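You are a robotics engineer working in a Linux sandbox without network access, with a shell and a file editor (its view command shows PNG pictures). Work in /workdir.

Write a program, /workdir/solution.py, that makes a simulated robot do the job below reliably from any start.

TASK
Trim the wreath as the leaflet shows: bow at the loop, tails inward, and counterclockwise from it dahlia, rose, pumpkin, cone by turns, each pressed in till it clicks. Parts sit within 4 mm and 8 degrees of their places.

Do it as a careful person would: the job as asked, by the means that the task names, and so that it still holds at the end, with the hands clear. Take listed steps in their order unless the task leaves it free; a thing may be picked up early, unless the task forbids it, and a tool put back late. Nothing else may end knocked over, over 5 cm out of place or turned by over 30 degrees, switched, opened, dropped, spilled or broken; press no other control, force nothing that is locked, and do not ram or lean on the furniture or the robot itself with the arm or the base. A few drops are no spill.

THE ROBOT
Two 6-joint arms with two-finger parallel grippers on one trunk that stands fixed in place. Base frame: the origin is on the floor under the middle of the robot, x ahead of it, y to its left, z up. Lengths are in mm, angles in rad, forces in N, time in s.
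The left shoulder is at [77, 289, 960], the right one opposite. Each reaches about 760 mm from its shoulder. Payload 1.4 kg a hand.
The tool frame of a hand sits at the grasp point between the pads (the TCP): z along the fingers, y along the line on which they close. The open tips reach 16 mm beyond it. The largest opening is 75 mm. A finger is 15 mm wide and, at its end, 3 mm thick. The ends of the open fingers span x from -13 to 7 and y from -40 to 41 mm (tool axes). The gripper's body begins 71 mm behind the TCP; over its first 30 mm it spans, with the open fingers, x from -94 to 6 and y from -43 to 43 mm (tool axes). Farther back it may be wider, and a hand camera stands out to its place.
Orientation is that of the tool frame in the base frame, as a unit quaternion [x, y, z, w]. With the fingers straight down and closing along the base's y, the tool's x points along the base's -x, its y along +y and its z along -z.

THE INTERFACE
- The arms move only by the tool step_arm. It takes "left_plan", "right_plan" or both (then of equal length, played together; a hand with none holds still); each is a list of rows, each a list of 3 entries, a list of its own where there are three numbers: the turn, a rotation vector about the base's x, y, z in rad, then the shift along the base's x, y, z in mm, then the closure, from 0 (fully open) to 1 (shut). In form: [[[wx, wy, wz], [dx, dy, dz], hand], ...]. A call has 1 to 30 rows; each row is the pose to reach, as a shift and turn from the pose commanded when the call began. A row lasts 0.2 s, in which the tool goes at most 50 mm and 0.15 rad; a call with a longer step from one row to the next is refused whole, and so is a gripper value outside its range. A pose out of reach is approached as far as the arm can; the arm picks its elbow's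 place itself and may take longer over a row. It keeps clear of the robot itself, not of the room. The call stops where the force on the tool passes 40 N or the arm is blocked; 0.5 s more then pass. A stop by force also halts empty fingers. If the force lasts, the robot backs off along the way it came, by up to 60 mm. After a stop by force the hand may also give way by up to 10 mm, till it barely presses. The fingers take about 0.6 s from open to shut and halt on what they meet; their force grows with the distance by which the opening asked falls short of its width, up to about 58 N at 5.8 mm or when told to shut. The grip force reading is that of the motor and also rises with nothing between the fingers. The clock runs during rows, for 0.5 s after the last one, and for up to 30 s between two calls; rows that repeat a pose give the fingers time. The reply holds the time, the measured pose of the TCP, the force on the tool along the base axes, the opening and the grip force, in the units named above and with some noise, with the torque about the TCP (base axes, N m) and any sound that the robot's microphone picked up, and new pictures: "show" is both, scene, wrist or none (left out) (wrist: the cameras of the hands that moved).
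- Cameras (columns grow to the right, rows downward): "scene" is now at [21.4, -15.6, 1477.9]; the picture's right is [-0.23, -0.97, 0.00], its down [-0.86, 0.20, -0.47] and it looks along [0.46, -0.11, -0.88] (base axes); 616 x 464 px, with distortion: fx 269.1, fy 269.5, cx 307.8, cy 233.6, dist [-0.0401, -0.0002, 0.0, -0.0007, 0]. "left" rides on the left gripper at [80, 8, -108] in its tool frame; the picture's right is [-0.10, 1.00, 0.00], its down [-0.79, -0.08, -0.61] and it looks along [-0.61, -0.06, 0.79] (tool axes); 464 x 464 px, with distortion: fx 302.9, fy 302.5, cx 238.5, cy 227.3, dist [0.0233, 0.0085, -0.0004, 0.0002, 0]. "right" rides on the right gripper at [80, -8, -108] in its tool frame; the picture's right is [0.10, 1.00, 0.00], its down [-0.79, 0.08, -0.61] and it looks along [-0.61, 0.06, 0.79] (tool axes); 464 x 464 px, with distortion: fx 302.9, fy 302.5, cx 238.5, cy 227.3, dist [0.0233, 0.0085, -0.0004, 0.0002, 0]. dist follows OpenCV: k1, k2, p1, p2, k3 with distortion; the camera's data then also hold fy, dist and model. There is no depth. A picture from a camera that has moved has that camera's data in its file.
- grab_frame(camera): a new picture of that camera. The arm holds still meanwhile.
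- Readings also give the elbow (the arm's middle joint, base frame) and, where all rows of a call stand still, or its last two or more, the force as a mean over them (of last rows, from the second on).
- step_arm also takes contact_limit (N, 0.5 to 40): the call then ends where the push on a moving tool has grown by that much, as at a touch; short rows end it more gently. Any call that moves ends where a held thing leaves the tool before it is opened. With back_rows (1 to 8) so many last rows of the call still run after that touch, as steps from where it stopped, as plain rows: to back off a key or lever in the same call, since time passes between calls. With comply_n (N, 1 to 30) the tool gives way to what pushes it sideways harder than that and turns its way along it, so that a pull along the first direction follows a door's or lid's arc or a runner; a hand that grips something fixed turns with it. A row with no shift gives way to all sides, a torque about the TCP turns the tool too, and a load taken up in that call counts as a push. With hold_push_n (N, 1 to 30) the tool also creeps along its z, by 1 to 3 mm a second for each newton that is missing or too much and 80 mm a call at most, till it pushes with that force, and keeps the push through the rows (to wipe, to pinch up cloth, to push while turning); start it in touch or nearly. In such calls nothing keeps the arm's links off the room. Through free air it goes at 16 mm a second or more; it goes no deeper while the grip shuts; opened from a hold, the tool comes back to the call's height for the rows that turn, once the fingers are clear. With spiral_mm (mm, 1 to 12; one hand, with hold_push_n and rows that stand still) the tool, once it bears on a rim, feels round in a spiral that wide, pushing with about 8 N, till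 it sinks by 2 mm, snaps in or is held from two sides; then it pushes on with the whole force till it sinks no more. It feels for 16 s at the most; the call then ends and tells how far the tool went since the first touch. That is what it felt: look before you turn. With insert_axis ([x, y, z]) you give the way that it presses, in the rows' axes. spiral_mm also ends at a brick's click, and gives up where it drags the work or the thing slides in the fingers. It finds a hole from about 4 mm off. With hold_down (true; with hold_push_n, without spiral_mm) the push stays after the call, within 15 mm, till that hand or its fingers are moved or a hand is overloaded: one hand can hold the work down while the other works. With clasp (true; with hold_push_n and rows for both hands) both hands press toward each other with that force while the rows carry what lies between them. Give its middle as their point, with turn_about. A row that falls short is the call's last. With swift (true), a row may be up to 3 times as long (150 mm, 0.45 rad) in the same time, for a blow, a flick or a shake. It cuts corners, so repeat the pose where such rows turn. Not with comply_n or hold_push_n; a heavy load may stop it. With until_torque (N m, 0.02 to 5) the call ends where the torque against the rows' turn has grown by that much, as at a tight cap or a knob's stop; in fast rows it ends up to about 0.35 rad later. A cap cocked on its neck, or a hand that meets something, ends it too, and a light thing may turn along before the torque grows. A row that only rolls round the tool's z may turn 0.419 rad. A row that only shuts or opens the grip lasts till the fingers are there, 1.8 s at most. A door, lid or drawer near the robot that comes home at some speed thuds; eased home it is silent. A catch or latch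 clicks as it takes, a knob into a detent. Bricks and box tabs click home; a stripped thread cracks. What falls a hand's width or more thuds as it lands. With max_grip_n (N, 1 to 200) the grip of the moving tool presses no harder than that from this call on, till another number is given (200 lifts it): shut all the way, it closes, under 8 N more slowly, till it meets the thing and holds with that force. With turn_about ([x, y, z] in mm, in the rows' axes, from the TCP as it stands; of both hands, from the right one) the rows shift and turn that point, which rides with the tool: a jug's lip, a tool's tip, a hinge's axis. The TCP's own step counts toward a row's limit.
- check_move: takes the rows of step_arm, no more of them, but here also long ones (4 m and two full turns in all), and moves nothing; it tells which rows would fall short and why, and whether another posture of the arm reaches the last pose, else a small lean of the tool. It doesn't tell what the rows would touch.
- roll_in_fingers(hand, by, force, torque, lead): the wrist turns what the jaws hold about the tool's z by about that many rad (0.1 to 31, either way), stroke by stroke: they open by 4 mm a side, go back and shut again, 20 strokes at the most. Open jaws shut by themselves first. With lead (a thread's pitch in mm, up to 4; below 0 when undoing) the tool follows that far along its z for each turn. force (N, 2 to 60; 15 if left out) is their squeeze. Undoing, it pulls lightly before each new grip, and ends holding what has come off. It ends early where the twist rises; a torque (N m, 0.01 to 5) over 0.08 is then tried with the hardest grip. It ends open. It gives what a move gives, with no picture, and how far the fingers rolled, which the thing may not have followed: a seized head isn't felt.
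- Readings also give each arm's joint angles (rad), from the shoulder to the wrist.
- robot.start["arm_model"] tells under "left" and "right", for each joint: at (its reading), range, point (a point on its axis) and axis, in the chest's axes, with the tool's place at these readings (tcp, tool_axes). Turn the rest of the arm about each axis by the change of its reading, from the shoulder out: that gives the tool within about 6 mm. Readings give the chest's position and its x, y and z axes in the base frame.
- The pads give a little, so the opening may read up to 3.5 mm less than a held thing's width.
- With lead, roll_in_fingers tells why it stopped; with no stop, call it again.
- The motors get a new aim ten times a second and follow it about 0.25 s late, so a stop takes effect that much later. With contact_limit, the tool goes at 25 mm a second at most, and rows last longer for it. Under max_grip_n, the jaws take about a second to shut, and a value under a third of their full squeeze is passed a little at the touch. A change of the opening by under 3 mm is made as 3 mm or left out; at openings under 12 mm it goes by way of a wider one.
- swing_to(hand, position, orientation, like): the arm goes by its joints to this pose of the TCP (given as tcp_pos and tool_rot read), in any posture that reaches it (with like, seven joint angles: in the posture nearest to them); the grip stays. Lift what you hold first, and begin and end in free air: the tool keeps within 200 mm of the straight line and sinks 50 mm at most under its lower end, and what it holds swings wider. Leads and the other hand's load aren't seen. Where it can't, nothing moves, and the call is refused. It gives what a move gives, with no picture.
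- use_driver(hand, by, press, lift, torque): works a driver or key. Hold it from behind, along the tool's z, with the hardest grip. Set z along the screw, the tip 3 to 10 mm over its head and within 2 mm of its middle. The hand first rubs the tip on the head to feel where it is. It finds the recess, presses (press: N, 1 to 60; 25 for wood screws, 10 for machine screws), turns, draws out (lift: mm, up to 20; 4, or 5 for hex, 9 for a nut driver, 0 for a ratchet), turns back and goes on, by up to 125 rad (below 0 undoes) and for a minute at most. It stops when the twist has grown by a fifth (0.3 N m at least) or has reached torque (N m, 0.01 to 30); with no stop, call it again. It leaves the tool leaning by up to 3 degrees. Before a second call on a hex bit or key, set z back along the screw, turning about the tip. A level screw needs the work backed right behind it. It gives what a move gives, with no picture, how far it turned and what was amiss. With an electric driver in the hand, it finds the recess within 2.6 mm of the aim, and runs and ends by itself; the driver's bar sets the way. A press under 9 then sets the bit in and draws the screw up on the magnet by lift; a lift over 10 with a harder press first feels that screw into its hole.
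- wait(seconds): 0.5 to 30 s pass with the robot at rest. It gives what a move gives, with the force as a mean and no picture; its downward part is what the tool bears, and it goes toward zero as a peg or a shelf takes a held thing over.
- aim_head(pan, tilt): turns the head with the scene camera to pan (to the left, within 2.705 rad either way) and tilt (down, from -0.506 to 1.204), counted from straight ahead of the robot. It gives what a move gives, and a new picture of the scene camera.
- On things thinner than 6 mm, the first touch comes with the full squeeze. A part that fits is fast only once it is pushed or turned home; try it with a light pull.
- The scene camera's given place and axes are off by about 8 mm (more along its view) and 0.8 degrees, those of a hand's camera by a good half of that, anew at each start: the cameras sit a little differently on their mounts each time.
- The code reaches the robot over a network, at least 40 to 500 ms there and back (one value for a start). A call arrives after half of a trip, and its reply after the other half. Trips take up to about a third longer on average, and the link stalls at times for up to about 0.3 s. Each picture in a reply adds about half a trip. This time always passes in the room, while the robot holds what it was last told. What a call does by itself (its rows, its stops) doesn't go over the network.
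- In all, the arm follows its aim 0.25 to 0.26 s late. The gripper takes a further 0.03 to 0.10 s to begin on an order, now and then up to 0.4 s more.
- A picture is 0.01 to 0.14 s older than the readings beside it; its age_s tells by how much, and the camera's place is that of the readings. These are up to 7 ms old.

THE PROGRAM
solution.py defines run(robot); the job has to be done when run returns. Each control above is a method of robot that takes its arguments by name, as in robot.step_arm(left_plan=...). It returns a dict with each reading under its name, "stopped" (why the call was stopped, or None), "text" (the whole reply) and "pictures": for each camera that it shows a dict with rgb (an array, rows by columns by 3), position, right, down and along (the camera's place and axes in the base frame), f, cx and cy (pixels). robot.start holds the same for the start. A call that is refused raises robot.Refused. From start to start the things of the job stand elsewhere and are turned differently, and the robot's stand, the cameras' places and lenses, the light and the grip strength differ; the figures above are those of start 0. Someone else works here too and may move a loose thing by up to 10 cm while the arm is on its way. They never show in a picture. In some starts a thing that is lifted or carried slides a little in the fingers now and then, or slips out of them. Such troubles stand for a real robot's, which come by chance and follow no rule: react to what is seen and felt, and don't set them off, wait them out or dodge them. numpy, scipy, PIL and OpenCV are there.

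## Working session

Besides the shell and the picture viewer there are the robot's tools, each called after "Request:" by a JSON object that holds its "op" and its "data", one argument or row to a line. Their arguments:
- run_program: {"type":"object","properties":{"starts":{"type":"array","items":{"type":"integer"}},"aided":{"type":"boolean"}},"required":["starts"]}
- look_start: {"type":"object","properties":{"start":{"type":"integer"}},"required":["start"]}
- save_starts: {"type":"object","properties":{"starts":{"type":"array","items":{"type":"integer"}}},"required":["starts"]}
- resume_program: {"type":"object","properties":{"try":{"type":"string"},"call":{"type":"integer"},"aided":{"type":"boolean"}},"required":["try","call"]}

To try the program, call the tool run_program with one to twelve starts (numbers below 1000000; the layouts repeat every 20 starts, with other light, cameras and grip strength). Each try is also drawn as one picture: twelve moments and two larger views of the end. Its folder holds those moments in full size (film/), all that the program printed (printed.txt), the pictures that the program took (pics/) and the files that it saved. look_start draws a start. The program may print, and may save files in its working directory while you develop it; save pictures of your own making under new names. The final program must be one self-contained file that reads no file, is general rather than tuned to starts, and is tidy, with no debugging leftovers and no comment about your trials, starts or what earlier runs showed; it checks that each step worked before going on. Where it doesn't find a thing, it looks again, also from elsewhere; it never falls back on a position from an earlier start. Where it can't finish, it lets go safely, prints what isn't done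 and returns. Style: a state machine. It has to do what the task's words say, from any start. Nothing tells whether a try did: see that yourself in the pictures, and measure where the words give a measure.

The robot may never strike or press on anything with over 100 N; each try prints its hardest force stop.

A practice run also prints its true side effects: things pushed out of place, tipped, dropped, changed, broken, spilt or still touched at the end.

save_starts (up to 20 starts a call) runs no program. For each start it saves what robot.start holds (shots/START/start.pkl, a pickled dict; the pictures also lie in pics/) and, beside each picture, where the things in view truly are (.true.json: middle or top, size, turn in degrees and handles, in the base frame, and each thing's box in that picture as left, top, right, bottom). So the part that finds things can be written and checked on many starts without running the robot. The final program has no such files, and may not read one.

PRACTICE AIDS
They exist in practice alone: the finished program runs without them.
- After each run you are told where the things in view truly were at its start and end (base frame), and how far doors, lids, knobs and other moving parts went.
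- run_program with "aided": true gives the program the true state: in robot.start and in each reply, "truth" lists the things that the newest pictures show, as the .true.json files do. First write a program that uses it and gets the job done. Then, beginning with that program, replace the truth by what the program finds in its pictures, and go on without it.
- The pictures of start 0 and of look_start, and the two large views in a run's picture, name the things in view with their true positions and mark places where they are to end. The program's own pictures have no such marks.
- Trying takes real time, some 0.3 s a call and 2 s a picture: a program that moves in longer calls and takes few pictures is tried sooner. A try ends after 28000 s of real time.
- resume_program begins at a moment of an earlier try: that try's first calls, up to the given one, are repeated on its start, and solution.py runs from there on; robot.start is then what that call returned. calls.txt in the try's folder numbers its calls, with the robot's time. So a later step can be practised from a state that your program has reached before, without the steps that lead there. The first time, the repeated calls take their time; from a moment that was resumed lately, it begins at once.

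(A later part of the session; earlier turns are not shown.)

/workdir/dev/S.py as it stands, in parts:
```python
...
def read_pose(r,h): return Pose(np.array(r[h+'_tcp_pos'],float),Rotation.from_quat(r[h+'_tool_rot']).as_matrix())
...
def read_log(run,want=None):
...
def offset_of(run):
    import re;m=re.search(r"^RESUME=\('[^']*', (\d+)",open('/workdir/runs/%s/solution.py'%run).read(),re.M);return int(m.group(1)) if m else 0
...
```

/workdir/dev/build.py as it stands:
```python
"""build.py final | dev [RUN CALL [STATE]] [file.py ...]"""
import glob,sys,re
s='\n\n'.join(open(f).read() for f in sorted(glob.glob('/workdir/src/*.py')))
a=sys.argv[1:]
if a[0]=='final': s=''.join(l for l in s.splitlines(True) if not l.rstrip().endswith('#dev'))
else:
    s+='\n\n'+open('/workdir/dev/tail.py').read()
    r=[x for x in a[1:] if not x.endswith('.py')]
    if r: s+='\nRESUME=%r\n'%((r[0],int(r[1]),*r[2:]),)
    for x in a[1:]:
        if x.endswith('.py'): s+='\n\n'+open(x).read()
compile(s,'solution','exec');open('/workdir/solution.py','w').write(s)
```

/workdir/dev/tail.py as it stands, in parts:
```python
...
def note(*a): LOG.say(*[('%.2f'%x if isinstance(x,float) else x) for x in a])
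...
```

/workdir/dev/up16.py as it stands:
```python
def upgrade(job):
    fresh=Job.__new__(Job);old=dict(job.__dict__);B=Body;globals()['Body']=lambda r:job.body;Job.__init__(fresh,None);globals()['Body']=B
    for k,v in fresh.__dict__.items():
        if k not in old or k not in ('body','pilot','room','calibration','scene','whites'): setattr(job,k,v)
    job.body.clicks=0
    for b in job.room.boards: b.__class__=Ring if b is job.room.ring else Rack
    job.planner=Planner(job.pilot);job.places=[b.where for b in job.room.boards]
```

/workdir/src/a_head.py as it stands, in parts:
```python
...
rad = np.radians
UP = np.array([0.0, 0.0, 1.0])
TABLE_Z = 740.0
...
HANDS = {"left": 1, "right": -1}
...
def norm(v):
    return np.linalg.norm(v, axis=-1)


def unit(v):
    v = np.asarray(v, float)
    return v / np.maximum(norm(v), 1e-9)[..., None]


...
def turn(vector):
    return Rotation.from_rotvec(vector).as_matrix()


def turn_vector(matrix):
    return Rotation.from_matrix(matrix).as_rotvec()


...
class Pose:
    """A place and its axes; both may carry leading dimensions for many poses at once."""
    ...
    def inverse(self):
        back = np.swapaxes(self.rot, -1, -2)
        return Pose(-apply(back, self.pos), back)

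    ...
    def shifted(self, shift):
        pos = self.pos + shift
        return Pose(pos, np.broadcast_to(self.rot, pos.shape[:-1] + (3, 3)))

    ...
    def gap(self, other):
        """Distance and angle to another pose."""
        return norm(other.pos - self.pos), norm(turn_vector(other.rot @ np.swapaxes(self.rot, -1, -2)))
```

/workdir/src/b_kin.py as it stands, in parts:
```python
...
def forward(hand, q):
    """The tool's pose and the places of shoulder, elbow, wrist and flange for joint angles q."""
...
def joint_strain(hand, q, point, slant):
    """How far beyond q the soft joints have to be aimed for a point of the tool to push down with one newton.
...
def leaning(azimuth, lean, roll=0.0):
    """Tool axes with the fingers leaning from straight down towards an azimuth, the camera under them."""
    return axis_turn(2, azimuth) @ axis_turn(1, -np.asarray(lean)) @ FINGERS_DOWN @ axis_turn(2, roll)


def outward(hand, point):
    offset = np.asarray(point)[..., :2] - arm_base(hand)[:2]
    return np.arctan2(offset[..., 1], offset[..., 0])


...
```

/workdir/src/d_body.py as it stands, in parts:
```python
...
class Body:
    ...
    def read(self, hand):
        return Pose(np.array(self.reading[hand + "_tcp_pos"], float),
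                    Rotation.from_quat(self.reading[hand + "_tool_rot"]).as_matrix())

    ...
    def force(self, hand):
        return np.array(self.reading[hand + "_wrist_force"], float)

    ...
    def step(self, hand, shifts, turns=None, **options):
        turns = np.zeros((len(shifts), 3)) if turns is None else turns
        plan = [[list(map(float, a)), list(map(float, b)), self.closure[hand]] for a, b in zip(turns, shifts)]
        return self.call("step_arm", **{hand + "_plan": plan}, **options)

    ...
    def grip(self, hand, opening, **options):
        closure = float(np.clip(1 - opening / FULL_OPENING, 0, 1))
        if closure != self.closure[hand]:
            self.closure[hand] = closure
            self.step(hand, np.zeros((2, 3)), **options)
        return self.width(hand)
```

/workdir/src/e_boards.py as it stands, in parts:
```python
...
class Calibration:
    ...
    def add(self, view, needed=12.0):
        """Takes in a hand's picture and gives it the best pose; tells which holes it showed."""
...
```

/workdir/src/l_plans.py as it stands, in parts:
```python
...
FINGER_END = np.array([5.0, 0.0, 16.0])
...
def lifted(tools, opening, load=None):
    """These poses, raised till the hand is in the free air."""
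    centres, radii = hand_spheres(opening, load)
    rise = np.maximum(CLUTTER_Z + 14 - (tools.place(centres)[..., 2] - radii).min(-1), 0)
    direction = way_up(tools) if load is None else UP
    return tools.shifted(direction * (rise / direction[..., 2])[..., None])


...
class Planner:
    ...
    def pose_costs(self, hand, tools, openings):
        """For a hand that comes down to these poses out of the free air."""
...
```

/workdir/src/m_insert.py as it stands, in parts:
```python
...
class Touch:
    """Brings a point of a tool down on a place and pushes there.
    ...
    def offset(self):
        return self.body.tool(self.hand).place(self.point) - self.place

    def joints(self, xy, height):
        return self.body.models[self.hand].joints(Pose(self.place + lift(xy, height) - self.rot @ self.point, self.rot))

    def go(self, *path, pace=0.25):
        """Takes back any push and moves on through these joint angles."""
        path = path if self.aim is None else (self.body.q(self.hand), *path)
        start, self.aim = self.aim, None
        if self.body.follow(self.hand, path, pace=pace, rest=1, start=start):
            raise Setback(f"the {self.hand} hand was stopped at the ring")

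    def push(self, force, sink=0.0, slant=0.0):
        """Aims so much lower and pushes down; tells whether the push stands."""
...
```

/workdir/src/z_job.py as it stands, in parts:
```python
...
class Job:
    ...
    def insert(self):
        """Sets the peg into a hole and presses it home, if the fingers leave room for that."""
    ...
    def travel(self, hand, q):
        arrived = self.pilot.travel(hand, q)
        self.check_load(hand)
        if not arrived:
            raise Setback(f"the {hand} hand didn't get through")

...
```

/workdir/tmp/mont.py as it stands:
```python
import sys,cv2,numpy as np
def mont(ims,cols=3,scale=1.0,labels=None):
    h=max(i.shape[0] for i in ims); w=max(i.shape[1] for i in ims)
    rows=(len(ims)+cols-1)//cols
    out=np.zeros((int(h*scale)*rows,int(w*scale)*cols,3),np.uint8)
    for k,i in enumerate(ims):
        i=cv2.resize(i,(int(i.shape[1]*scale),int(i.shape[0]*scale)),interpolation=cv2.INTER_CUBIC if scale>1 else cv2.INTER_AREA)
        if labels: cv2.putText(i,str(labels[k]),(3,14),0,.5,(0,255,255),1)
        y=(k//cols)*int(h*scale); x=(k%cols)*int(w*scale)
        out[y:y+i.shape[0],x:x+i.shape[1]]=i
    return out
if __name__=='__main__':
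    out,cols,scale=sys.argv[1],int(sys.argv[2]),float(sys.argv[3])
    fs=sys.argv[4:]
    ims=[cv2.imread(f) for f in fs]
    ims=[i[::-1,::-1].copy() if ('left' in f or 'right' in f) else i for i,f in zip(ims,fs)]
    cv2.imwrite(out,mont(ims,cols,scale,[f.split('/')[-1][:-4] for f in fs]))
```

```bash
cd /workdir; grep -h -B4 -A3 "arm was blocked" runs/021_start*/dev.txt | cut -c1-260 | head -120
```

```text
   #194 r  3 [ -8.4  -6.  -12.9] -> [560.1 116.6 788.3] F [-0.7 -0.4 12.9] w 47.0 59.4 t 387.7 
PRESS 12.50 [ -4.    2.4 -19.4] [-0.7 -0.4 12.9] give 9.07
   #195 r  3 [ -8.1  -6.3 -12.6] -> [559.6 116.8 787.4] F [-2.4 -1.9 15.4] w 47.0 60.0 t 389.0 
PRESS 14.38 [ -4.5   2.4 -20.3] [-2.4 -1.9 15.4] give 9.07
   #196 r  3 [ -8.7  -6.8 -12. ] -> [564.4 117.2 795.7] F [-0.5 -0.2  0.3] w 47.0 60.0 t 390.9 ['stopped in row 3 (right hand): the arm was blocked; the commanded pose is now the measured one']
PRESS 16.25 [ -0.1   4.8 -12.2] [-0.5 -0.2  0.3] give 9.07
   #197 r  2 [-1.  -4.8 -1.8] -> [564.7 116.1 795.1] F [0.  0.5 2.4] w 47.0 59.3 t 392.1 
SET 1 pecks 1 room 2.88 tip [  0.3   4.5 -13. ]
--
   #338 l  3 [ -7.    6.3 -14. ] -> [ 518.5 -163.1  787.1] F [-3.2  2.  14.7] w 40.2 53.5 t 712.0 
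PRESS 13.41 [ -1.8  -2.1 -18. ] [-3.2  2.  14.7] give 8.09
   #339 l  3 [ -7.1   7.4 -13.7] -> [ 518.3 -163.1  786.2] F [-2.7  2.8 15.6] w 40.2 53.2 t 713.5 
PRESS 15.51 [ -2.3  -2.3 -18.9] [-2.7  2.8 15.6] give 8.09
   #340 l  3 [ -7.8   7.2 -13.2] -> [ 520.3 -163.9  791.7] F [-0.1  0.7 -0.2] w 40.2 53.2 t 715.5 ['heard: snap', 'stopped in row 3 (left hand): the arm was blocked; the commanded pose is now the measured one']
PRESS 17.61 [  1.3  -2.2 -13.4] [-0.1  0.7 -0.2] give 8.09
   #341 l  2 [-0.9  0.9 -0.7] -> [ 520.4 -164.3  791.4] F [-1.7  2.7  0.7] w 40.2 53.3 t 716.8 
DONE 14 pecks 1 room 7.73 tip [  1.3  -2.6 -13.7]
--
   #377 l  3 [ -7.    6.1 -14.1] -> [ 542.4 -149.1  794. ] F [-0.6  1.7 10.1] w 41.3 57.7 t 725.5 
PRESS 10.41 [ -2.9  -0.4 -18.3] [-0.6  1.7 10.1] give 9.42
   #378 l  3 [ -7.4   6.8 -13.1] -> [ 541.1 -150.4  792.9] F [-2.1  1.3 12.7] w 41.3 58.0 t 726.9 
PRESS 12.22 [ -3.7  -0.8 -19.3] [-2.1  1.3 12.7] give 9.42
   #379 l  3 [ -7.9   6.4 -12.8] -> [ 544.1 -151.9  800.5] F [ 0.7  0.  -0.7] w 41.3 57.7 t 728.7 ['stopped in row 3 (left hand): the arm was blocked; the commanded pose is now the measured one']
PRESS 14.02 [ -1.   -4.  -11.9] [ 0.7  0.  -0.7] give 9.42
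   #380 l  2 [-0.1  3.3 -2.1] -> [ 544.4 -151.3  799.5] F [-0.1 -0.1  1.2] w 41.3 57.7 t 729.9 
SET 14 pecks 1 room 8.41 tip [  0.4  -2.5 -13. ]
--
   #1022 r  4 [ -7.5  -4.7 -14.9] -> [638.5 -38.  797.4] F [-0.6  0.1  5.1] w 0.0 44.3 t 2013.6 
PRESS 7.13 [ 5.9  0.  -0.4] [-0.6  0.1  5.1] give 7.98
   #1023 r  3 [ -7.5  -4.6 -16.1] -> [641.5 -38.  796.7] F [ 0.5 -1.3  7.3] w 0.0 44.5 t 2014.9 
PRESS 9.26 [ 8.9  0.4 -0.9] [ 0.5 -1.3  7.3] give 7.98
   #1024 r  3 [ -8.   -4.5 -15.5] -> [650.8 -35.7 799.9] F [ 0.3  0.4 -0.1] w 0.0 44.4 t 2016.7 ['stopped in row 3 (right hand): the arm was blocked (hand on something outside); the commanded pose is now the measured one']
PRESS 11.39 [19.   1.9  3.1] [ 0.3  0.4 -0.1] give 7.98
   #1025 r  3 [-16.6  -1.1  10.5] -> [628.4 -40.9 801.2] F [ 0.3 -0.3  0.2] w 0.0 44.7 t 2018.1 
SILENT 0
--
   #1042 r  4 [-10.4  -4.4 -18.6] -> [633.8 -34.2 798.5] F [-0.9 -0.1  4.2] w 0.0 40.9 t 2060.6 
PRESS 5.00 [1.7 2.2 0.7] [-0.9 -0.1  4.2] give 7.91
   #1043 r  4 [ -8.1  -3.1 -15.1] -> [638.5 -31.8 797.5] F [0.6 0.  5.9] w 0.0 40.9 t 2062.1 
PRESS 7.15 [6.6 4.8 0. ] [0.6 0.  5.9] give 7.91
   #1044 r  3 [ -5.7  -2.4 -16.7] -> [648.6 -27.  800.6] F [0.1 0.7 0.5] w 0.0 41.3 t 2064.0 ['stopped in row 3 (right hand): the arm was blocked (hand on something outside); the commanded pose is now the measured one']
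PRESS 9.30 [17.2  9.9  3.8] [0.1 0.7 0.5] give 7.91
   #1045 r  3 [-15.5  -8.3   9.4] -> [628.  -37.9 802.1] F [0.3 0.1 0. ] w 0.0 41.0 t 2065.3 
SILENT 0
--
   #1065 r  3 [ -8.8  -4.4 -13. ] -> [632.  -36.3 796.1] F [-4.7 -2.  12.8] w 0.0 42.6 t 2110.1 
PRESS 11.47 [ 0.2 -0.5 -2.7] [-4.7 -2.  12.8] give 7.88
   #1066 r  3 [ -9.2  -4.5 -12.8] -> [632.6 -37.  795.6] F [-3.4 -0.8 14.7] w 0.0 43.5 t 2111.5 
PRESS 13.63 [ 0.5 -0.6 -3.2] [-3.4 -0.8 14.7] give 7.88
   #1067 r  3 [ -8.9  -4.4 -12.3] -> [652.5 -31.4 798.2] F [ 1.  -0.1 -1.1] w 0.0 43.4 t 2113.3 ['heard: snap', 'stopped in row 3 (right hand): the arm was blocked (hand on something outside); the commanded pose is now the measured one']
PRESS 15.79 [20.6  6.8  0.5] [ 1.  -0.1 -1.1] give 7.88
   #1068 r  3 [-18.9  -5.1  12.3] -> [628.  -40.  799.8] F [1.  0.8 0. ] w 0.0 43.1 t 2114.7 
DONE 0
--
   #245 r  3 [ -8.4  -6.9 -12. ] -> [524.5  90.6 779.4] F [-3.3 -3.3 15.9] w 43.0 57.5 t 499.5 
PRESS 12.70 [ -1.   -1.7 -16.4] [-3.3 -3.3 15.9] give 8.84
   #246 r  3 [ -8.8  -7.2 -11.5] -> [523.9  90.4 778.2] F [-4.8 -4.1 17.2] w 43.0 56.6 t 500.9 
PRESS 14.62 [ -1.5  -2.2 -17.7] [-4.8 -4.1 17.2] give 8.84
   #247 r  3 [ -9.1  -7.6 -11.2] -> [527.2  91.7 783.2] F [ 1.   0.2 -0.5] w 43.0 57.7 t 502.8 ['heard: snap', 'stopped in row 3 (right hand): the arm was blocked; the commanded pose is now the measured one']
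PRESS 16.54 [  1.6  -0.  -12.6] [ 1.   0.2 -0.5] give 8.84
   #248 r  2 [ 0.2 -1.7 -1.4] -> [527.6  91.1 783. ] F [-0.3  0.3  1.9] w 43.0 57.7 t 503.9 
DONE 1 pecks 1 room 5.89 tip [  1.7  -0.1 -12.8]
--
   #399 l  3 [ -6.8   7.  -12.6] -> [ 506.3 -184.3  797.8] F [-1.2  1.3 11.2] w 42.5 54.4 t 791.0 
PRESS 11.97 [ -3.3  -0.5 -19.9] [-1.2  1.3 11.2] give 9.76
   #400 l  3 [ -8.    8.1 -13.4] -> [ 506.1 -183.9  796.8] F [-2.2  1.3 13.8] w 42.5 54.6 t 792.4 
PRESS 13.71 [ -3.6  -0.2 -20.9] [-2.2  1.3 13.8] give 9.76
   #401 l  3 [ -7.7   8.4 -12.5] -> [ 509.  -185.8  804.3] F [-0.8  2.7  1.7] w 42.5 54.9 t 794.3 ['stopped in row 3 (left hand): the arm was blocked; the commanded pose is now the measured one']
PRESS 15.45 [  0.3  -2.8 -13.6] [-0.8  2.7  1.7] give 9.76
   #402 l  2 [ 0.1  1.8 -0.5] -> [ 509.2 -185.2  804.4] F [ 0.5 -0.9 -0.2] w 42.5 54.8 t 795.5 
SET 14 pecks 3 room 10.45 tip [ -0.4  -2.3 -13.4]
--
   #1153 r  1 [-2.4 -0.6 -3.5] -> [ 485.6 -505.8  772.5] F [-0.3 -0.2 -0.7] w 57.0 0.1 t 2262.2 
   #1154 r  2 [0. 0. 0.] -> [ 487.3 -506.6  771.1] F [1.1 0.  0.5] w 50.9 54.9 t 2264.0 
   #1155 r  7 [  0.2   1.6 111.8] -> [ 489.5 -505.4  772.1] F [-5.7  0.2 -0.7] w 50.9 54.4 t 2266.2 ['stopped in row 7 (right hand): the force on the tool passed its limit at 48 N (the readings are from after the stop); the commanded pose is now the measured o
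== inspect #1155 t 2266.20 cpu 271 mb 597 09:00:56
   #1156 r  19 [-17.3 431.7 126.2] -> [ 490.  -501.3  769.9] F [ 1.6 -2.2 -0.5] w 50.2 50.1 t 2268.4 ['stopped in row 7 (right hand): the arm was blocked (hand on something outside); the commanded pose is now the measured one']
SETBACK the right hand didn't get through 
== recover #1156 t 2268.40 cpu 271 mb 597 09:00:58
   #1157 wait {'seconds': 0.5}
   #1158 r  7 [  0.2   1.5 112.1] -> [ 490.  -503.5  770.9] F [-5.4  1.5  3. ] w 50.0 49.8 t 2271.8 ['stopped in row 7 (right hand): the force on the tool passed its limit at 56 N (the readings are from after the stop); the commanded pose is now the measured o
   #1159 r  15 [ -5.5 202.7 494.7] -> [ 537.5 -511.9  812. ] F [ 5.2 -4.9 -3.4] w 27.2 0.1 t 2273.6 ['stopped in row 6 (right hand): the arm was blocked (hand on something outside); the commanded pose is now the measured one']
SETBACK the right hand didn't get to its rest 
== recover #1159 t 2273.60 cpu 271 mb 597 09:01:03
   #1160 wait {'seconds': 0.5}
```

```bash
cd /workdir; awk '/^SET 14/{p=1} p{print; n++} n>120{exit}' runs/021_start13/dev.txt | cut -c1-200 | grep -v "grab_frame"
```

```text
SET 14 pecks 1 room 8.41 tip [  0.4  -2.5 -13. ]
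   #381 l  2 [0. 0. 0.] -> [ 543.4 -150.   797.6] F [-0.6 -0.2  0.4] w 50.3 0.0 t 731.2 
   #382 l  5 [ 0.2  0.7 75. ] -> [ 539.6 -145.3  859.1] F [-1.1  0.9  0.5] w 50.3 0.0 t 733.0 
   #383 l  2 [0. 0. 0.] -> [ 540.2 -145.4  861.9] F [ 0.3 -0.7 -0.1] w 74.9 0.1 t 734.4 
== examine #383 t 734.40 cpu 107 mb 213 08:22:00
   #384 l  24 [-46.4   8.8  25.4] -> [ 496.2 -136.2  889.2] F [-0.1 -1.5  0.2] w 74.9 0.1 t 740.2 
   #386 l  18 [24.8 42.5 -9.7] -> [517.7 -94.5 876.2] F [-1.5  1.5 -0.7] w 74.9 0.0 t 745.1 
EXAMINE rose left [ 553.5 -145.3  783.4] tilt 0.01 score 1292.33 head 0.83 stem 34.38 true ([546.0, -143.0, 769.0], 0, 65.0)
== press_home #387 t 745.10 cpu 108 mb 213 08:22:13
TAMP right [ 553.5 -145.3  793.4] z [ 3.3  0.9 -9.4]
   #388 l  15 [-32.2 395.3 389.4] -> [ 487.1  296.6 1268.1] F [-0.9  0.3 -0.8] w 74.9 0.1 t 750.0 
   #389 r  2 [0. 0. 0.] -> [ 486.2 -298.4 1262.7] F [ 1.   0.3 -0.3] w 14.0 0.0 t 751.5 
   #390 r  12 [  62.8  155.1 -412.5] -> [ 547.7 -144.2  849.5] F [-1.4  1.3 -0.3] w 14.0 0.0 t 754.7 
   #391 r  4 [  1.    2.1 -29.8] -> [ 550.6 -142.6  823.3] F [ 0.6 -0.2  0.2] w 14.0 0.1 t 756.2 
   #392 r  2 [-1.9  0.5 -8.6] -> [ 548.9 -141.3  815.3] F [ 0.   0.  -0.3] w 14.0 0.1 t 757.4 
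   #393 r  2 [-0.2 -0.8 -0.6] -> [ 548.4 -142.4  813.7] F [-1.1 -1.2 -0.4] w 14.0 0.0 t 758.6 
   #394 r  4 [ -4.   -1.4 -14.2] -> [ 548.7 -141.7  807. ] F [-0.5  0.1  2.4] w 14.0 0.0 t 760.1 
   #395 r  3 [ 0.9 -0.1 -9.1] -> [ 549.2 -142.1  806.1] F [-1.3 -0.7  5. ] w 14.0 0.4 t 761.5 
PRESS 5.00 [ 0.2  0.9 -1.6] [-1.3 -0.7  5. ] give 3.39
   #396 r  3 [ -3.3  -0.9 -14.1] -> [ 550.3 -141.8  805.2] F [-2.9 -1.1  9. ] w 14.0 0.2 t 762.8 
PRESS 9.00 [ 1.6  0.2 -2.5] [-2.9 -1.1  9. ] give 3.39
   #397 r  3 [ -2.5  -1.9 -14.1] -> [ 552.1 -142.3  803.9] F [-4.  -0.8 11.7] w 14.0 0.1 t 764.2 
PRESS 13.00 [ 3.5 -0.3 -3.7] [-4.  -0.8 11.7] give 3.39
   #398 r  3 [ -3.1  -2.1 -14.6] -> [ 552.7 -143.   802.6] F [-5.7 -0.7 17.2] w 14.0 0.2 t 765.5 
PRESS 17.00 [ 4.1 -1.2 -4.9] [-5.7 -0.7 17.2] give 3.39
   #399 r  3 [ -4.2  -2.1 -14.2] -> [ 553.1 -143.9  801.7] F [-6.5 -1.1 21. ] w 14.0 0.3 t 766.9 
PRESS 21.00 [ 4.6 -2.2 -5.7] [-6.5 -1.1 21. ] give 3.39
   #400 r  2 [ -5.1  -2.5 -13.6] -> [ 553.3 -143.8  800.8] F [-7.7 -1.5 24.5] w 14.0 0.1 t 768.0 
PRESS 25.00 [ 4.8 -2.2 -6.5] [-7.7 -1.5 24.5] give 3.39
   #401 r  2 [ -5.5  -1.5 -13.5] -> [ 553.4 -143.6  799.8] F [-8.1 -1.2 29.4] w 14.0 0.0 t 769.1 
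PRESS 29.00 [ 4.9 -2.2 -7.4] [-8.1 -1.2 29.4] give 3.39
   #402 r  7 [ 27.5  12.2 113.4] -> [ 545.9 -143.1  809.6] F [-1.2 -0.5 -0.2] w 14.0 0.1 t 771.3 
SILENT 14
   #403 r  3 [-0.   0.  40.8] -> [ 548.2 -142.5  852.3] F [-0.1  0.8 -1. ] w 14.0 0.0 t 772.7 
   #404 r  2 [0. 0. 0.] -> [ 548.6 -142.1  854.9] F [ 0.6  0.7 -0.8] w 74.9 0.0 t 774.2 
== examine #404 t 774.20 cpu 108 mb 213 08:22:49
   #405 r  10 [-46.1  14.6  12.3] -> [ 503.  -128.6  869.1] F [ 1.3  0.8 -0.4] w 74.9 0.0 t 777.4 
   #407 r  17 [ 20.9 -61.4   1.6] -> [ 523.1 -188.   873.2] F [-0.1  0.  -0.5] w 74.9 0.1 t 782.0 
EXAMINE rose right [ 554.5 -145.9  782.7] tilt 0.02 score 1353.18 head 0.62 stem 34.46 true ([547.0, -143.0, 769.0], 0, 68.0)
== press_home #408 t 782.00 cpu 109 mb 213 08:22:59
TAMP right [ 554.5 -145.9  792.7] z [ 3.3  0.9 -9.4]
   #409 r  2 [0. 0. 0.] -> [ 523.2 -187.9  873.2] F [ 0.3  0.2 -0.3] w 14.0 0.0 t 784.5 
   #410 r  9 [ 27.   43.5 -23. ] -> [ 550.7 -146.4  850.3] F [ 0.1 -0.8 -0.5] w 14.0 0.0 t 787.1 
   #411 r  4 [ -1.    3.7 -31.2] -> [ 551.1 -141.5  821.5] F [-0.2 -0.2  0.2] w 14.0 0.0 t 788.6 
   #412 r  2 [-1.4 -1.2 -7.4] -> [ 548.5 -142.3  813.2] F [0.  0.3 0.7] w 14.0 0.0 t 789.8 
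   #413 r  2 [ 1.3 -0.6  0.9] -> [ 549.  -142.4  813. ] F [-0.1  0.1  0.5] w 14.0 0.0 t 790.9 
   #414 r  4 [ -4.1  -1.4 -14.2] -> [ 548.8 -142.7  806.5] F [-0.3  0.2  2.5] w 14.0 0.2 t 792.5 
   #415 r  3 [ 0.2 -0.3 -8.8] -> [ 548.8 -142.7  805.7] F [-3.1 -1.   5. ] w 14.0 0.0 t 793.9 
PRESS 5.00 [-0.9 -0.1 -1.3] [-3.1 -1.   5. ] give 3.39
   #416 r  3 [ -3.2  -1.3 -13.9] -> [ 550.5 -143.3  804.4] F [-4.1 -1.4  8.8] w 14.0 0.0 t 795.4 
PRESS 9.00 [ 0.8 -0.8 -2.5] [-4.1 -1.4  8.8] give 3.39
   #417 r  3 [ -2.5  -1.9 -14.5] -> [ 551.8 -143.8  803.4] F [-3.4 -0.5 12.5] w 14.0 0.2 t 796.7 
PRESS 13.00 [ 2.2 -1.3 -3.5] [-3.4 -0.5 12.5] give 3.39
   #418 r  3 [ -3.1  -1.9 -14.2] -> [ 552.3 -144.5  802.4] F [-6.3 -2.  18.1] w 14.0 0.1 t 798.0 
PRESS 17.00 [ 2.6 -2.1 -4.5] [-6.3 -2.  18.1] give 3.39
   #419 r  2 [ -3.7  -1.9 -13.9] -> [ 552.7 -144.5  801.4] F [-6.  -1.  21.9] w 14.0 0.1 t 799.2 
PRESS 21.00 [ 3.  -2.2 -5.4] [-6.  -1.  21.9] give 3.39
   #420 r  2 [ -4.5  -1.5 -13.8] -> [ 552.9 -144.4  800.9] F [-7.3 -1.4 26.8] w 14.0 0.0 t 800.4 
PRESS 25.00 [ 3.3 -2.1 -5.9] [-7.3 -1.4 26.8] give 3.39
   #421 r  2 [ -5.3  -1.5 -13.2] -> [ 552.6 -144.1  799.5] F [-9.2 -1.3 28.7] w 14.0 0.0 t 801.5 
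PRESS 29.00 [ 2.9 -2.  -7.3] [-9.2 -1.3 28.7] give 3.39
   #422 r  7 [ 26.   11.4 112.4] -> [ 546.4 -144.2  812.1] F [ 0.1 -0.2 -0.8] w 14.0 0.0 t 803.7 
SILENT 14
   #423 r  3 [-0.1  0.4 38.3] -> [ 547.3 -143.4  850.9] F [ 0.3 -0.8 -0.7] w 14.0 0.1 t 805.0 
   #424 r  2 [0. 0. 0.] -> [ 547.  -143.4  850.8] F [0.2 0.6 0.2] w 74.9 0.1 t 806.6 
== examine #424 t 806.60 cpu 110 mb 213 08:23:30
   #425 r  10 [-43.4  15.2  15.8] -> [ 505.6 -128.6  869.1] F [ 0.4  0.5 -0.2] w 74.9 0.1 t 809.8 
   #427 r  17 [ 19.2 -62.    1. ] -> [ 523.9 -189.2  873.4] F [-0.4 -1.  -0.3] w 74.9 0.0 t 814.4 
EXAMINE rose right [ 554.4 -146.4  782.7] tilt 0.02 score 1412.97 head 0.59 stem 35.06 true ([546.0, -143.0, 769.0], 0, 71.0)
== press_home #428 t 814.40 cpu 111 mb 213 08:23:39
TAMP right [ 554.4 -146.4  792.7] z [ 3.3  0.9 -9.4]
   #429 r  2 [0. 0. 0.] -> [ 524.1 -188.9  873.3] F [ 0.7  0.  -0.3] w 13.7 0.1 t 817.1 
   #430 r  9 [ 26.   44.  -23.1] -> [ 551.2 -146.7  849.9] F [-0.9 -0.3  0.3] w 13.7 0.1 t 819.7 
   #431 r  4 [ -1.6   3.5 -30.9] -> [ 550.4 -143.7  821.7] F [ 0.  -0.9  0.3] w 13.7 0.1 t 821.3 
   #432 r  2 [-0.8  0.5 -7.7] -> [ 548.5 -142.9  812.3] F [ 0.1 -0.5  0.4] w 13.7 0.1 t 822.4 
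   #433 r  2 [ 1.1 -0.3  1.7] -> [ 549.3 -142.8  812.8] F [-0.1  0.   0.4] w 13.7 0.1 t 823.6 
   #434 r  4 [ -4.1  -1.4 -14.2] -> [ 549.6 -143.   806.5] F [-3.4  0.   2.1] w 13.7 0.0 t 825.1 
   #435 r  3 [ 0.5  0.  -8.7] -> [ 550.3 -142.8  806.1] F [-2.2 -0.5  3.7] w 13.7 0.2 t 826.5 
PRESS 5.00 [ 0.6  0.9 -0.8] [-2.2 -0.5  3.7] give 3.41
   #436 r  3 [ -2.9  -1.1 -13.6] -> [ 552.  -143.   804.8] F [-2.2 -0.7  9.8] w 13.7 0.3 t 827.8 
PRESS 9.00 [ 2.6  0.1 -2. ] [-2.2 -0.7  9.8] give 3.41
   #437 r  3 [ -2.6  -2.2 -14.6] -> [ 552.8 -143.8  803.9] F [-3.  -1.1 12.5] w 13.7 0.6 t 829.2 
PRESS 13.00 [ 3.4 -0.8 -2.9] [-3.  -1.1 12.5] give 3.41
   #438 r  3 [ -3.5  -2.1 -14. ] -> [ 553.5 -143.9  802.7] F [-4.9 -1.1 15.8] w 13.7 0.2 t 830.7 
PRESS 17.00 [ 4.1 -1.  -4. ] [-4.9 -1.1 15.8] give 3.41
   #439 r  3 [ -4.3  -1.6 -14.2] -> [ 553.8 -144.   802. ] F [-6.8 -0.2 21.1] w 13.7 0.0 t 832.0 
PRESS 21.00 [ 4.5 -1.2 -4.6] [-6.8 -0.2 21.1] give 3.41
   #440 r  2 [ -5.4  -1.8 -13.5] -> [ 553.7 -144.2  801.2] F [-6.5 -1.5 23.9] w 13.7 0.0 t 833.2 
PRESS 25.00 [ 4.4 -1.5 -5.4] [-6.5 -1.5 23.9] give 3.41
   #441 r  2 [ -5.6  -1.8 -13.3] -> [ 553.6 -143.8  800.3] F [-8.3 -1.3 29.6] w 13.7 0.0 t 834.4 
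PRESS 29.00 [ 4.3 -1.2 -6.2] [-8.3 -1.3 29.6] give 3.41
   #442 r  7 [ 28.2  12.  112.4] -> [ 545.5 -142.6  809.1] F [-1.3  0.8 -0.4] w 13.7 0.1 t 836.5 
SILENT 14
   #443 r  3 [-0.1  0.2 41.3] -> [ 549.1 -142.1  855.2] F [ 2.8  1.  -0.6] w 13.7 0.1 t 837.9 
== choose #443 t 837.90 cpu 111 mb 213 08:24:05
   #444 r  12 [ -64.  -158.8  410.4] -> [ 482.4 -302.3 1272.2] F [0.2 0.6 1.1] w 13.7 0.0 t 841.1 
   #445 r  2 [0. 0. 0.] -> [ 482.8 -302.1 1270.7] F [-0.3  0.  -0.1] w 74.9 0.1 t 842.6 
spots [([678.0, -487.0], 0.97), ([571.0, -215.0], 0.95), ([436.0, -434.0], 0.94), ([450.0, 350.0], 0.9)]
== examine #446 t 842.60 cpu 115 mb 213 08:24:17
   #447 r  13 [ 145.1 -158.  -419.3] -> [ 632.2 -456.4  849.2] F [-2.8  0.5  0. ] w 74.9 0.0 t 850.5 
   #449 r  18 [11.5 85.2 16.8] -> [ 643.  -372.9  867.5] F [-3.5 -0.2  0.2] w 74.9 0.1 t 855.3 
   #451 r  22 [ -5.  -72.5 -16.9] -> [ 638.  -444.6  853.9] F [-1.2  0.5 -0.6] w 74.9 0.1 t 861.6 
   #453 r  4 [-10.4 -16.1  -2.5] -> [ 626.1 -462.1  845.4] F [0.1 0.1 0.1] w 74.9 0.0 t 864.7 
EXAMINE pumpkin right [ 679.3 -483.   758.7] tilt 66.60 score 1564.19 head 0.76 stem 0.00 true ([679.0, -481.0, 758.0], 57, -83.0)
== pick #454 t 864.70 cpu 119 mb 213 08:24:45
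GRASP right cost 2.01 [ 676.8 -480.7  762.4] z [ 4.8 -4.6 -7.4] open 61.00 axis in hand [ 4.2  0.  -9.1]
   #455 r  2 [0. 0. 0.] -> [ 625.8 -461.5  845.8] F [ 1.3 -0.9  0.6] w 60.8 0.0 t 869.5 
   #456 r  12 [ 38.9 -27.    8.3] -> [ 664.6 -487.3  860. ] F [-4.3  2.6  0.3] w 60.8 0.0 t 872.7 
  last look 1050.51
```

```bash
cd /workdir; cat > tmp/f1.py <<'E'
import sys;sys.path.insert(0,'dev')
from S import *
L=read_log('021_start13',[])
last=None
for i,(n,k,r) in enumerate(L):
    for t in r.get('truth') or []:
        if 'rose' in t['name'] and norm(np.array(t['centre'][:2])-[546,-143])<15:
            s=str(t)
            s={a:b for a,b in t.items() if a!='box' and a!='boxes'}
            if str(s)!=last: print(i,s)
            last=str(s)
print(L[-1][2].get('truth'))
E
python3 tmp/f1.py | cut -c1-400 | head -40; ls runs/021_start13 | head -20; cat runs/021_start13/printed.txt | tail
```

```text
368 {'name': 'rose pick', 'centre': [546.0, -139.0, 861.0], 'size': [40.0, 44.0, 48.0], 'yaw': 64.0, 'tilt': 1, 'foot_top_z': [836.0, 885.0]}
369 {'name': 'rose pick', 'centre': [545.0, -143.0, 798.0], 'size': [40.0, 44.0, 48.0], 'yaw': 65.0, 'tilt': 2, 'foot_top_z': [773.0, 822.0]}
370 {'name': 'rose pick', 'centre': [544.0, -142.0, 784.0], 'size': [40.0, 44.0, 48.0], 'yaw': 65.0, 'tilt': 1, 'foot_top_z': [760.0, 809.0]}
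371 {'name': 'rose pick', 'centre': [545.0, -141.0, 783.0], 'size': [40.0, 44.0, 48.0], 'yaw': 65.0, 'tilt': 1, 'foot_top_z': [759.0, 807.0]}
372 {'name': 'rose pick', 'centre': [544.0, -141.0, 775.0], 'size': [40.0, 44.0, 48.0], 'yaw': 65.0, 'tilt': 1, 'foot_top_z': [751.0, 800.0]}
373 {'name': 'rose pick', 'centre': [544.0, -141.0, 770.0], 'size': [40.0, 44.0, 48.0], 'yaw': 65.0, 'tilt': 2, 'foot_top_z': [745.0, 794.0]}
374 {'name': 'rose pick', 'centre': [544.0, -141.0, 769.0], 'size': [40.0, 44.0, 48.0], 'yaw': 65.0, 'tilt': 2, 'foot_top_z': [744.0, 794.0]}
375 {'name': 'rose pick', 'centre': [545.0, -141.0, 769.0], 'size': [40.0, 44.0, 48.0], 'yaw': 65.0, 'tilt': 2, 'foot_top_z': [745.0, 794.0]}
376 {'name': 'rose pick', 'centre': [545.0, -141.0, 769.0], 'size': [40.0, 44.0, 48.0], 'yaw': 65.0, 'tilt': 1, 'foot_top_z': [744.0, 794.0]}
378 {'name': 'rose pick', 'centre': [545.0, -141.0, 769.0], 'size': [40.0, 44.0, 48.0], 'yaw': 64.0, 'tilt': 1, 'foot_top_z': [745.0, 793.0]}
379 {'name': 'rose pick', 'centre': [546.0, -142.0, 770.0], 'size': [40.0, 44.0, 48.0], 'yaw': 64.0, 'tilt': 2, 'foot_top_z': [746.0, 795.0]}
380 {'name': 'rose pick', 'centre': [546.0, -143.0, 769.0], 'size': [40.0, 44.0, 48.0], 'yaw': 65.0, 'tilt': 1, 'foot_top_z': [745.0, 794.0]}
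381 {'name': 'rose pick', 'centre': [546.0, -142.0, 769.0], 'size': [40.0, 44.0, 48.0], 'yaw': 65.0, 'tilt': 0, 'foot_top_z': [745.0, 793.0]}
382 {'name': 'rose pick', 'centre': [546.0, -143.0, 769.0], 'size': [40.0, 44.0, 48.0], 'yaw': 65.0, 'tilt': 0, 'foot_top_z': [745.0, 793.0]}
395 {'name': 'rose pick', 'centre': [547.0, -142.0, 769.0], 'size': [40.0, 44.0, 48.0], 'yaw': 65.0, 'tilt': 0, 'foot_top_z': [745.0, 793.0]}
396 {'name': 'rose pick', 'centre': [547.0, -143.0, 769.0], 'size': [40.0, 44.0, 48.0], 'yaw': 65.0, 'tilt': 2, 'foot_top_z': [744.0, 794.0]}
397 {'name': 'rose pick', 'centre': [548.0, -143.0, 769.0], 'size': [40.0, 44.0, 48.0], 'yaw': 66.0, 'tilt': 6, 'foot_top_z': [743.0, 795.0]}
398 {'name': 'rose pick', 'centre': [548.0, -143.0, 769.0], 'size': [40.0, 44.0, 48.0], 'yaw': 67.0, 'tilt': 7, 'foot_top_z': [742.0, 796.0]}
400 {'name': 'rose pick', 'centre': [548.0, -143.0, 769.0], 'size': [40.0, 44.0, 48.0], 'yaw': 68.0, 'tilt': 7, 'foot_top_z': [742.0, 796.0]}
401 {'name': 'rose pick', 'centre': [548.0, -143.0, 769.0], 'size': [40.0, 44.0, 48.0], 'yaw': 68.0, 'tilt': 8, 'foot_top_z': [742.0, 796.0]}
402 {'name': 'rose pick', 'centre': [547.0, -143.0, 769.0], 'size': [40.0, 44.0, 48.0], 'yaw': 68.0, 'tilt': 0, 'foot_top_z': [745.0, 793.0]}
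415 {'name': 'rose pick', 'centre': [547.0, -143.0, 769.0], 'size': [40.0, 44.0, 48.0], 'yaw': 69.0, 'tilt': 1, 'foot_top_z': [745.0, 793.0]}
416 {'name': 'rose pick', 'centre': [547.0, -143.0, 769.0], 'size': [40.0, 44.0, 48.0], 'yaw': 69.0, 'tilt': 4, 'foot_top_z': [744.0, 795.0]}
417 {'name': 'rose pick', 'centre': [548.0, -143.0, 769.0], 'size': [40.0, 44.0, 48.0], 'yaw': 70.0, 'tilt': 6, 'foot_top_z': [743.0, 795.0]}
418 {'name': 'rose pick', 'centre': [548.0, -143.0, 769.0], 'size': [40.0, 44.0, 48.0], 'yaw': 70.0, 'tilt': 6, 'foot_top_z': [742.0, 796.0]}
419 {'name': 'rose pick', 'centre': [548.0, -143.0, 769.0], 'size': [40.0, 44.0, 48.0], 'yaw': 70.0, 'tilt': 7, 'foot_top_z': [742.0, 796.0]}
422 {'name': 'rose pick', 'centre': [546.0, -143.0, 769.0], 'size': [40.0, 44.0, 48.0], 'yaw': 71.0, 'tilt': 0, 'foot_top_z': [745.0, 793.0]}
435 {'name': 'rose pick', 'centre': [547.0, -143.0, 769.0], 'size': [40.0, 44.0, 48.0], 'yaw': 71.0, 'tilt': 1, 'foot_top_z': [745.0, 793.0]}
436 {'name': 'rose pick', 'centre': [547.0, -143.0, 769.0], 'size': [40.0, 44.0, 48.0], 'yaw': 72.0, 'tilt': 4, 'foot_top_z': [744.0, 795.0]}
437 {'name': 'rose pick', 'centre': [548.0, -143.0, 769.0], 'size': [40.0, 44.0, 48.0], 'yaw': 72.0, 'tilt': 6, 'foot_top_z': [743.0, 795.0]}
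438 {'name': 'rose pick', 'centre': [548.0, -143.0, 769.0], 'size': [40.0, 44.0, 48.0], 'yaw': 73.0, 'tilt': 6, 'foot_top_z': [742.0, 796.0]}
439 {'name': 'rose pick', 'centre': [548.0, -143.0, 769.0], 'size': [40.0, 44.0, 48.0], 'yaw': 73.0, 'tilt': 7, 'foot_top_z': [742.0, 796.0]}
441 {'name': 'rose pick', 'centre': [548.0, -143.0, 769.0], 'size': [40.0, 44.0, 48.0], 'yaw': 73.0, 'tilt': 8, 'foot_top_z': [742.0, 796.0]}
442 {'name': 'rose pick', 'centre': [547.0, -143.0, 769.0], 'size': [40.0, 44.0, 48.0], 'yaw': 74.0, 'tilt': 0, 'foot_top_z': [745.0, 793.0]}
476 {'name': 'rose pick', 'centre': [547.0, -143.0, 769.0], 'size': [40.0, 44.0, 48.0], 'yaw': 73.0, 'tilt': 0, 'foot_top_z': [745.0, 793.0]}
483 {'name': 'rose pick', 'centre': [547.0, -143.0, 769.0], 'size': [40.0, 44.0, 48.0], 'yaw': 74.0, 'tilt': 0, 'foot_top_z': [745.0, 793.0]}
577 {'name': 'rose pick', 'centre': [546.0, -143.0, 770.0], 'size': [40.0, 44.0, 48.0], 'yaw': 74.0, 'tilt': 0, 'foot_top_z': [745.0, 794.0]}
578 {'name': 'rose pick', 'centre': [546.0, -143.0, 769.0], 'size': [40.0, 44.0, 48.0], 'yaw': 74.0, 'tilt': 0, 'foot_top_z': [745.0, 793.0]}
623 {'name': 'rose pick', 'centre': [546.0, -143.0, 769.0], 'size': [40.0, 44.0, 48.0], 'yaw': 73.0, 'tilt': 0, 'foot_top_z': [745.0, 793.0]}
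678 {'name': 'rose pick', 'centre': [546.0, -143.0, 769.0], 'size': [40.0, 44.0, 48.0], 'yaw': 74.0, 'tilt': 0, 'foot_top_z': [745.0, 793.0]}
calls.txt
dev.txt
film
film.png
fits
log.pk
pics
printed.txt
solution.py
state1006.pk
state101.pk
state1014.pk
state1027.pk
state1035.pk
state1047.pk
state105.pk
state1055.pk
state1069.pk
state122.pk
state124.pk
Setback: the right hand didn't get through.
Setback: no rose is where one seemed to be.
Setback: no rose is where one seemed to be.
Setback: the hands met.
Setback: the hands met.
Setback: the cone has slid in the fingers.
Setback: the hands met.
Not done: the rose at hole 14 didn't click.
16 of 17 parts have clicked home.
```

```bash
cd /workdir; cat > tmp/f2.py <<'E'
import sys;sys.path.insert(0,'dev')
from S import *
import re
rows=[]
for d in sorted(glob.glob('runs/021_start*')+glob.glob('runs/018_start*')+glob.glob('runs/020_start*')):
    run=d.split('/')[1];L=read_log(run,[]);off=offset_of(run)
    T=open(d+'/dev.txt').read().split('\n')
    press=set()
    for a,b in zip(T,T[1:]):
        if b.startswith('PRESS'): press.add(int(a.split()[0][1:])-off)
    cmd={h:None for h in HANDS};R=dict(L[0][2])
    for i,(n,k,r) in enumerate(L):
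        prev=dict(R);R.update(r)
        if n!='step_arm': continue
        h='left' if 'left_plan' in k else 'right'
        w,s,_=k[h+'_plan'][-1]
        if i in press:
            if i-1 not in press: 
                base=read_pose(L[i-2][2],h) if False else read_pose(prev,h)
                c=base
                # add the preceding light push, if any
                first=True
            c=Pose(c.pos+np.array(s),turn(np.array(w))@c.rot)
            m=read_pose(prev,h) if r['stopped'] else read_pose(r,h)
            dq=inverse(h,c)-inverse(h,m)
            rows.append((run,i+off,bool(r['stopped']),m.gap(c)[0],m.gap(c)[1],norm(np.array(s)),dq,len(k[h+'_plan'])))
rows.sort(key=lambda x:-x[3])
for x in rows[:45]+[x for x in rows[45:] if x[2]]: print(x[0],x[1],'BLOCK' if x[2] else '     ','lag %.0f rot %.2f step %.0f'%x[3:6],x[6],x[7])
E
python3 tmp/f2.py
```

```text
021_start8 401 BLOCK lag 145 rot 0.37 step 17 [-0.    0.11  0.06  0.19 -0.   -0.  ] 3
021_start13 796       lag 141 rot 0.34 step 16 [ 0.01  0.15  0.08  0.1   0.12 -0.03] 3
021_start1 196 BLOCK lag 140 rot 0.35 step 16 [ 0.    0.12  0.06  0.17  0.   -0.  ] 3
021_start10 340 BLOCK lag 139 rot 0.34 step 17 [-0.01  0.13  0.07  0.14 -0.09  0.01] 3
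021_start3 247 BLOCK lag 137 rot 0.37 step 16 [ 0.    0.11  0.06  0.2   0.   -0.  ] 3
021_start14 148       lag 135 rot 0.34 step 16 [-0.    0.11  0.07  0.15 -0.    0.  ] 3
021_start8 400       lag 128 rot 0.33 step 18 [-0.    0.1   0.05  0.18 -0.   -0.  ] 3
021_start8 992       lag 128 rot 0.42 step 17 [ 0.01  0.09  0.05  0.28  0.06 -0.01] 3
021_start13 795       lag 127 rot 0.30 step 17 [ 0.01  0.14  0.07  0.09  0.1  -0.02] 3
021_start13 379 BLOCK lag 126 rot 0.32 step 16 [ 0.    0.1   0.06  0.16  0.04 -0.  ] 3
021_start1 195       lag 124 rot 0.31 step 16 [-0.    0.1   0.06  0.15 -0.   -0.  ] 3
020_start10 202 BLOCK lag 123 rot 0.36 step 19 [-0.    0.1   0.05  0.2  -0.08  0.  ] 3
021_start10 339       lag 122 rot 0.30 step 17 [-0.    0.11  0.06  0.12 -0.07  0.01] 3
021_start14 147       lag 121 rot 0.30 step 16 [-0.    0.1   0.06  0.14  0.    0.01] 3
021_start3 246       lag 121 rot 0.32 step 16 [0.   0.1  0.05 0.17 0.   0.  ] 3
021_start10 186       lag 117 rot 0.31 step 17 [-0.01  0.11  0.05  0.15 -0.09  0.  ] 3
021_start8 991       lag 113 rot 0.38 step 16 [ 0.    0.08  0.04  0.25  0.05 -0.01] 3
021_start8 399       lag 111 rot 0.29 step 16 [-0.    0.09  0.04  0.16 -0.   -0.01] 3
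021_start13 794       lag 111 rot 0.27 step 17 [ 0.01  0.12  0.05  0.09  0.09 -0.02] 3
021_start1 1202       lag 110 rot 0.38 step 17 [ 0.    0.08  0.04  0.25  0.07 -0.  ] 3
021_start13 378       lag 110 rot 0.27 step 16 [ 0.    0.08  0.06  0.13  0.04 -0.  ] 3
018_start7 189 BLOCK lag 109 rot 0.32 step 35 [ 0.    0.07  0.07  0.17 -0.02  0.  ] 4
021_start1 194       lag 108 rot 0.27 step 17 [ 0.    0.09  0.06  0.12  0.   -0.  ] 3
021_start13 630       lag 108 rot 0.26 step 17 [-0.02  0.12  0.06  0.06 -0.15  0.03] 3
021_start8 284       lag 107 rot 0.26 step 17 [-0.    0.13  0.06  0.07 -0.01  0.  ] 3
021_start1 477       lag 106 rot 0.28 step 17 [ 0.    0.11  0.06  0.1   0.03 -0.01] 3
021_start14 146       lag 106 rot 0.26 step 17 [-0.    0.09  0.06  0.12  0.    0.  ] 3
021_start3 245       lag 106 rot 0.28 step 16 [ 0.    0.08  0.05  0.15  0.   -0.  ] 3
021_start10 338       lag 106 rot 0.26 step 17 [-0.    0.09  0.05  0.11 -0.07  0.01] 3
020_start10 201       lag 104 rot 0.30 step 17 [-0.    0.08  0.04  0.17 -0.06  0.  ] 3
021_start10 185       lag 102 rot 0.27 step 18 [-0.    0.09  0.05  0.12 -0.07  0.  ] 3
021_start13 1067 BLOCK lag 101 rot 0.25 step 16 [-0.    0.08  0.07  0.09  0.01 -0.01] 3
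021_start13 204       lag 100 rot 0.25 step 17 [-0.    0.08  0.08  0.09  0.    0.  ] 3
021_start8 165       lag 99 rot 0.25 step 17 [ 0.    0.09  0.07  0.09  0.   -0.  ] 3
021_start8 990       lag 97 rot 0.32 step 18 [ 0.    0.07  0.04  0.21  0.04 -0.01] 3
018_start9 179 BLOCK lag 97 rot 0.27 step 31 [-0.    0.07  0.08  0.12  0.   -0.  ] 4
021_start8 398       lag 97 rot 0.24 step 17 [-0.    0.07  0.05  0.11 -0.   -0.01] 3
020_start10 226       lag 96 rot 0.22 step 18 [ 0.    0.09  0.08  0.05  0.01 -0.  ] 3
018_start9 195 BLOCK lag 96 rot 0.27 step 30 [0.   0.08 0.07 0.12 0.01 0.  ] 4
021_start1 1201       lag 95 rot 0.33 step 18 [ 0.    0.07  0.04  0.22  0.06 -0.01] 3
018_start9 211 BLOCK lag 95 rot 0.27 step 31 [0.   0.07 0.08 0.12 0.   0.  ] 4
021_start13 377       lag 95 rot 0.23 step 17 [ 0.01  0.07  0.05  0.11  0.03 -0.  ] 3
021_start13 793       lag 95 rot 0.22 step 17 [ 0.    0.1   0.06  0.06  0.07 -0.02] 3
021_start3 755       lag 94 rot 0.31 step 17 [ 0.    0.07  0.03  0.2   0.01 -0.  ] 3
021_start13 629       lag 93 rot 0.23 step 17 [-0.01  0.1   0.05  0.05 -0.13  0.02] 3
018_start9 161 BLOCK lag 90 rot 0.23 step 51 [ 0.    0.05  0.08  0.1   0.   -0.  ] 6
021_start13 1024 BLOCK lag 73 rot 0.18 step 18 [ 0.    0.04  0.07  0.07  0.01 -0.01] 3
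018_start0 242 BLOCK lag 62 rot 0.18 step 46 [ 0.    0.02  0.06  0.1   0.02 -0.  ] 6
021_start13 1044 BLOCK lag 58 rot 0.14 step 18 [ 0.    0.04  0.05  0.05  0.01 -0.  ] 3
```

```bash
cd /workdir; grep -n "^==" runs/021_start13/dev.txt | head -5; cat > dev/x22.py <<'E'
def EXPERIMENT(job):
    body,pl=job.body,job.planner
    hand='right'
    place=np.array([700.0,-120.0,TABLE_Z])
    pl.loose=[]
    rot=leaning(outward(hand,place),rad(50))
    tool=Pose(place-rot@FINGER_END,rot)
    note('cost',pl.pose_costs(hand,tool[None],0.0))
    body.grip(hand,0.0)
    job.travel(hand,body.models[hand].joints(lifted(tool.shifted(15*UP),0.0)))
    for name,stepmm,rows in (('small',6,2),('tiny1',6,1),('one',16,1),('slow',16,8),('long',200,30),('hold',0,0)):
        note('-----',name)
        t=Touch(body,hand,FINGER_END,rot,place)
        for h in (12.,7.): t.go(t.joints([0.,0.],h))
        t.push(1.5,sink=8.0)
        q=body.q(hand);s=joint_strain(hand,q,FINGER_END,0.0)
        give=forward(hand,q)[0].gap(forward(hand,q+s)[0])[0];note('give',give)
        aim=t.aim;f=1.5
        while f<22:
            f2=min(f+(stepmm or 16)/give,22) if name=='long' or f*give>85 else f+16/give
            if name=='hold' and f*give>85:
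                d=forward(hand,q+s)[0].pos-forward(hand,q)[0].pos
                r=body.step(hand,np.zeros((20,3)),hold_push_n=20.0,insert_axis=list(map(float,unit(d))))
                note('HOLD',t.offset(),body.force(hand),r['text'][-300:]);aim=None;break
            new=body.q(hand)+f2*s
            n=rows if f*give>85 or name=='long' else 3
            P=forward(hand,np.linspace(aim,new,n+1))[0]
            r=body.step(hand,P.pos[1:]-P.pos[0],turn_vector(P.rot[1:]@P.rot[0].T))
            f,aim=f2,new
            note('P',f,'lag',f*give,t.offset(),body.force(hand))
            if r['stopped']: aim=None;break
        t.aim=aim
        t.go(t.joints(t.offset()[:2],15.))
E
python3 dev/build.py dev 021_start13 43 dev/x22.py; ls runs/021_start13/state4*.pk | head -3; ls runs/021_start13/state4?.pk
```

```text
1:== survey #0 t 0 cpu 2 mb 184 08:05:08
7:== calibrate #5 t 9.80 cpu 5 mb 205 08:05:26
48:== choose #43 t 82.50 cpu 14 mb 213 08:06:51
51:== examine #44 t 82.50 cpu 18 mb 213 08:07:06
55:== recover #46 t 94.00 cpu 18 mb 213 08:07:12
runs/021_start13/state404.pk
runs/021_start13/state408.pk
runs/021_start13/state424.pk
runs/021_start13/state43.pk
runs/021_start13/state44.pk
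runs/021_start13/state47.pk
runs/021_start13/state49.pk
```

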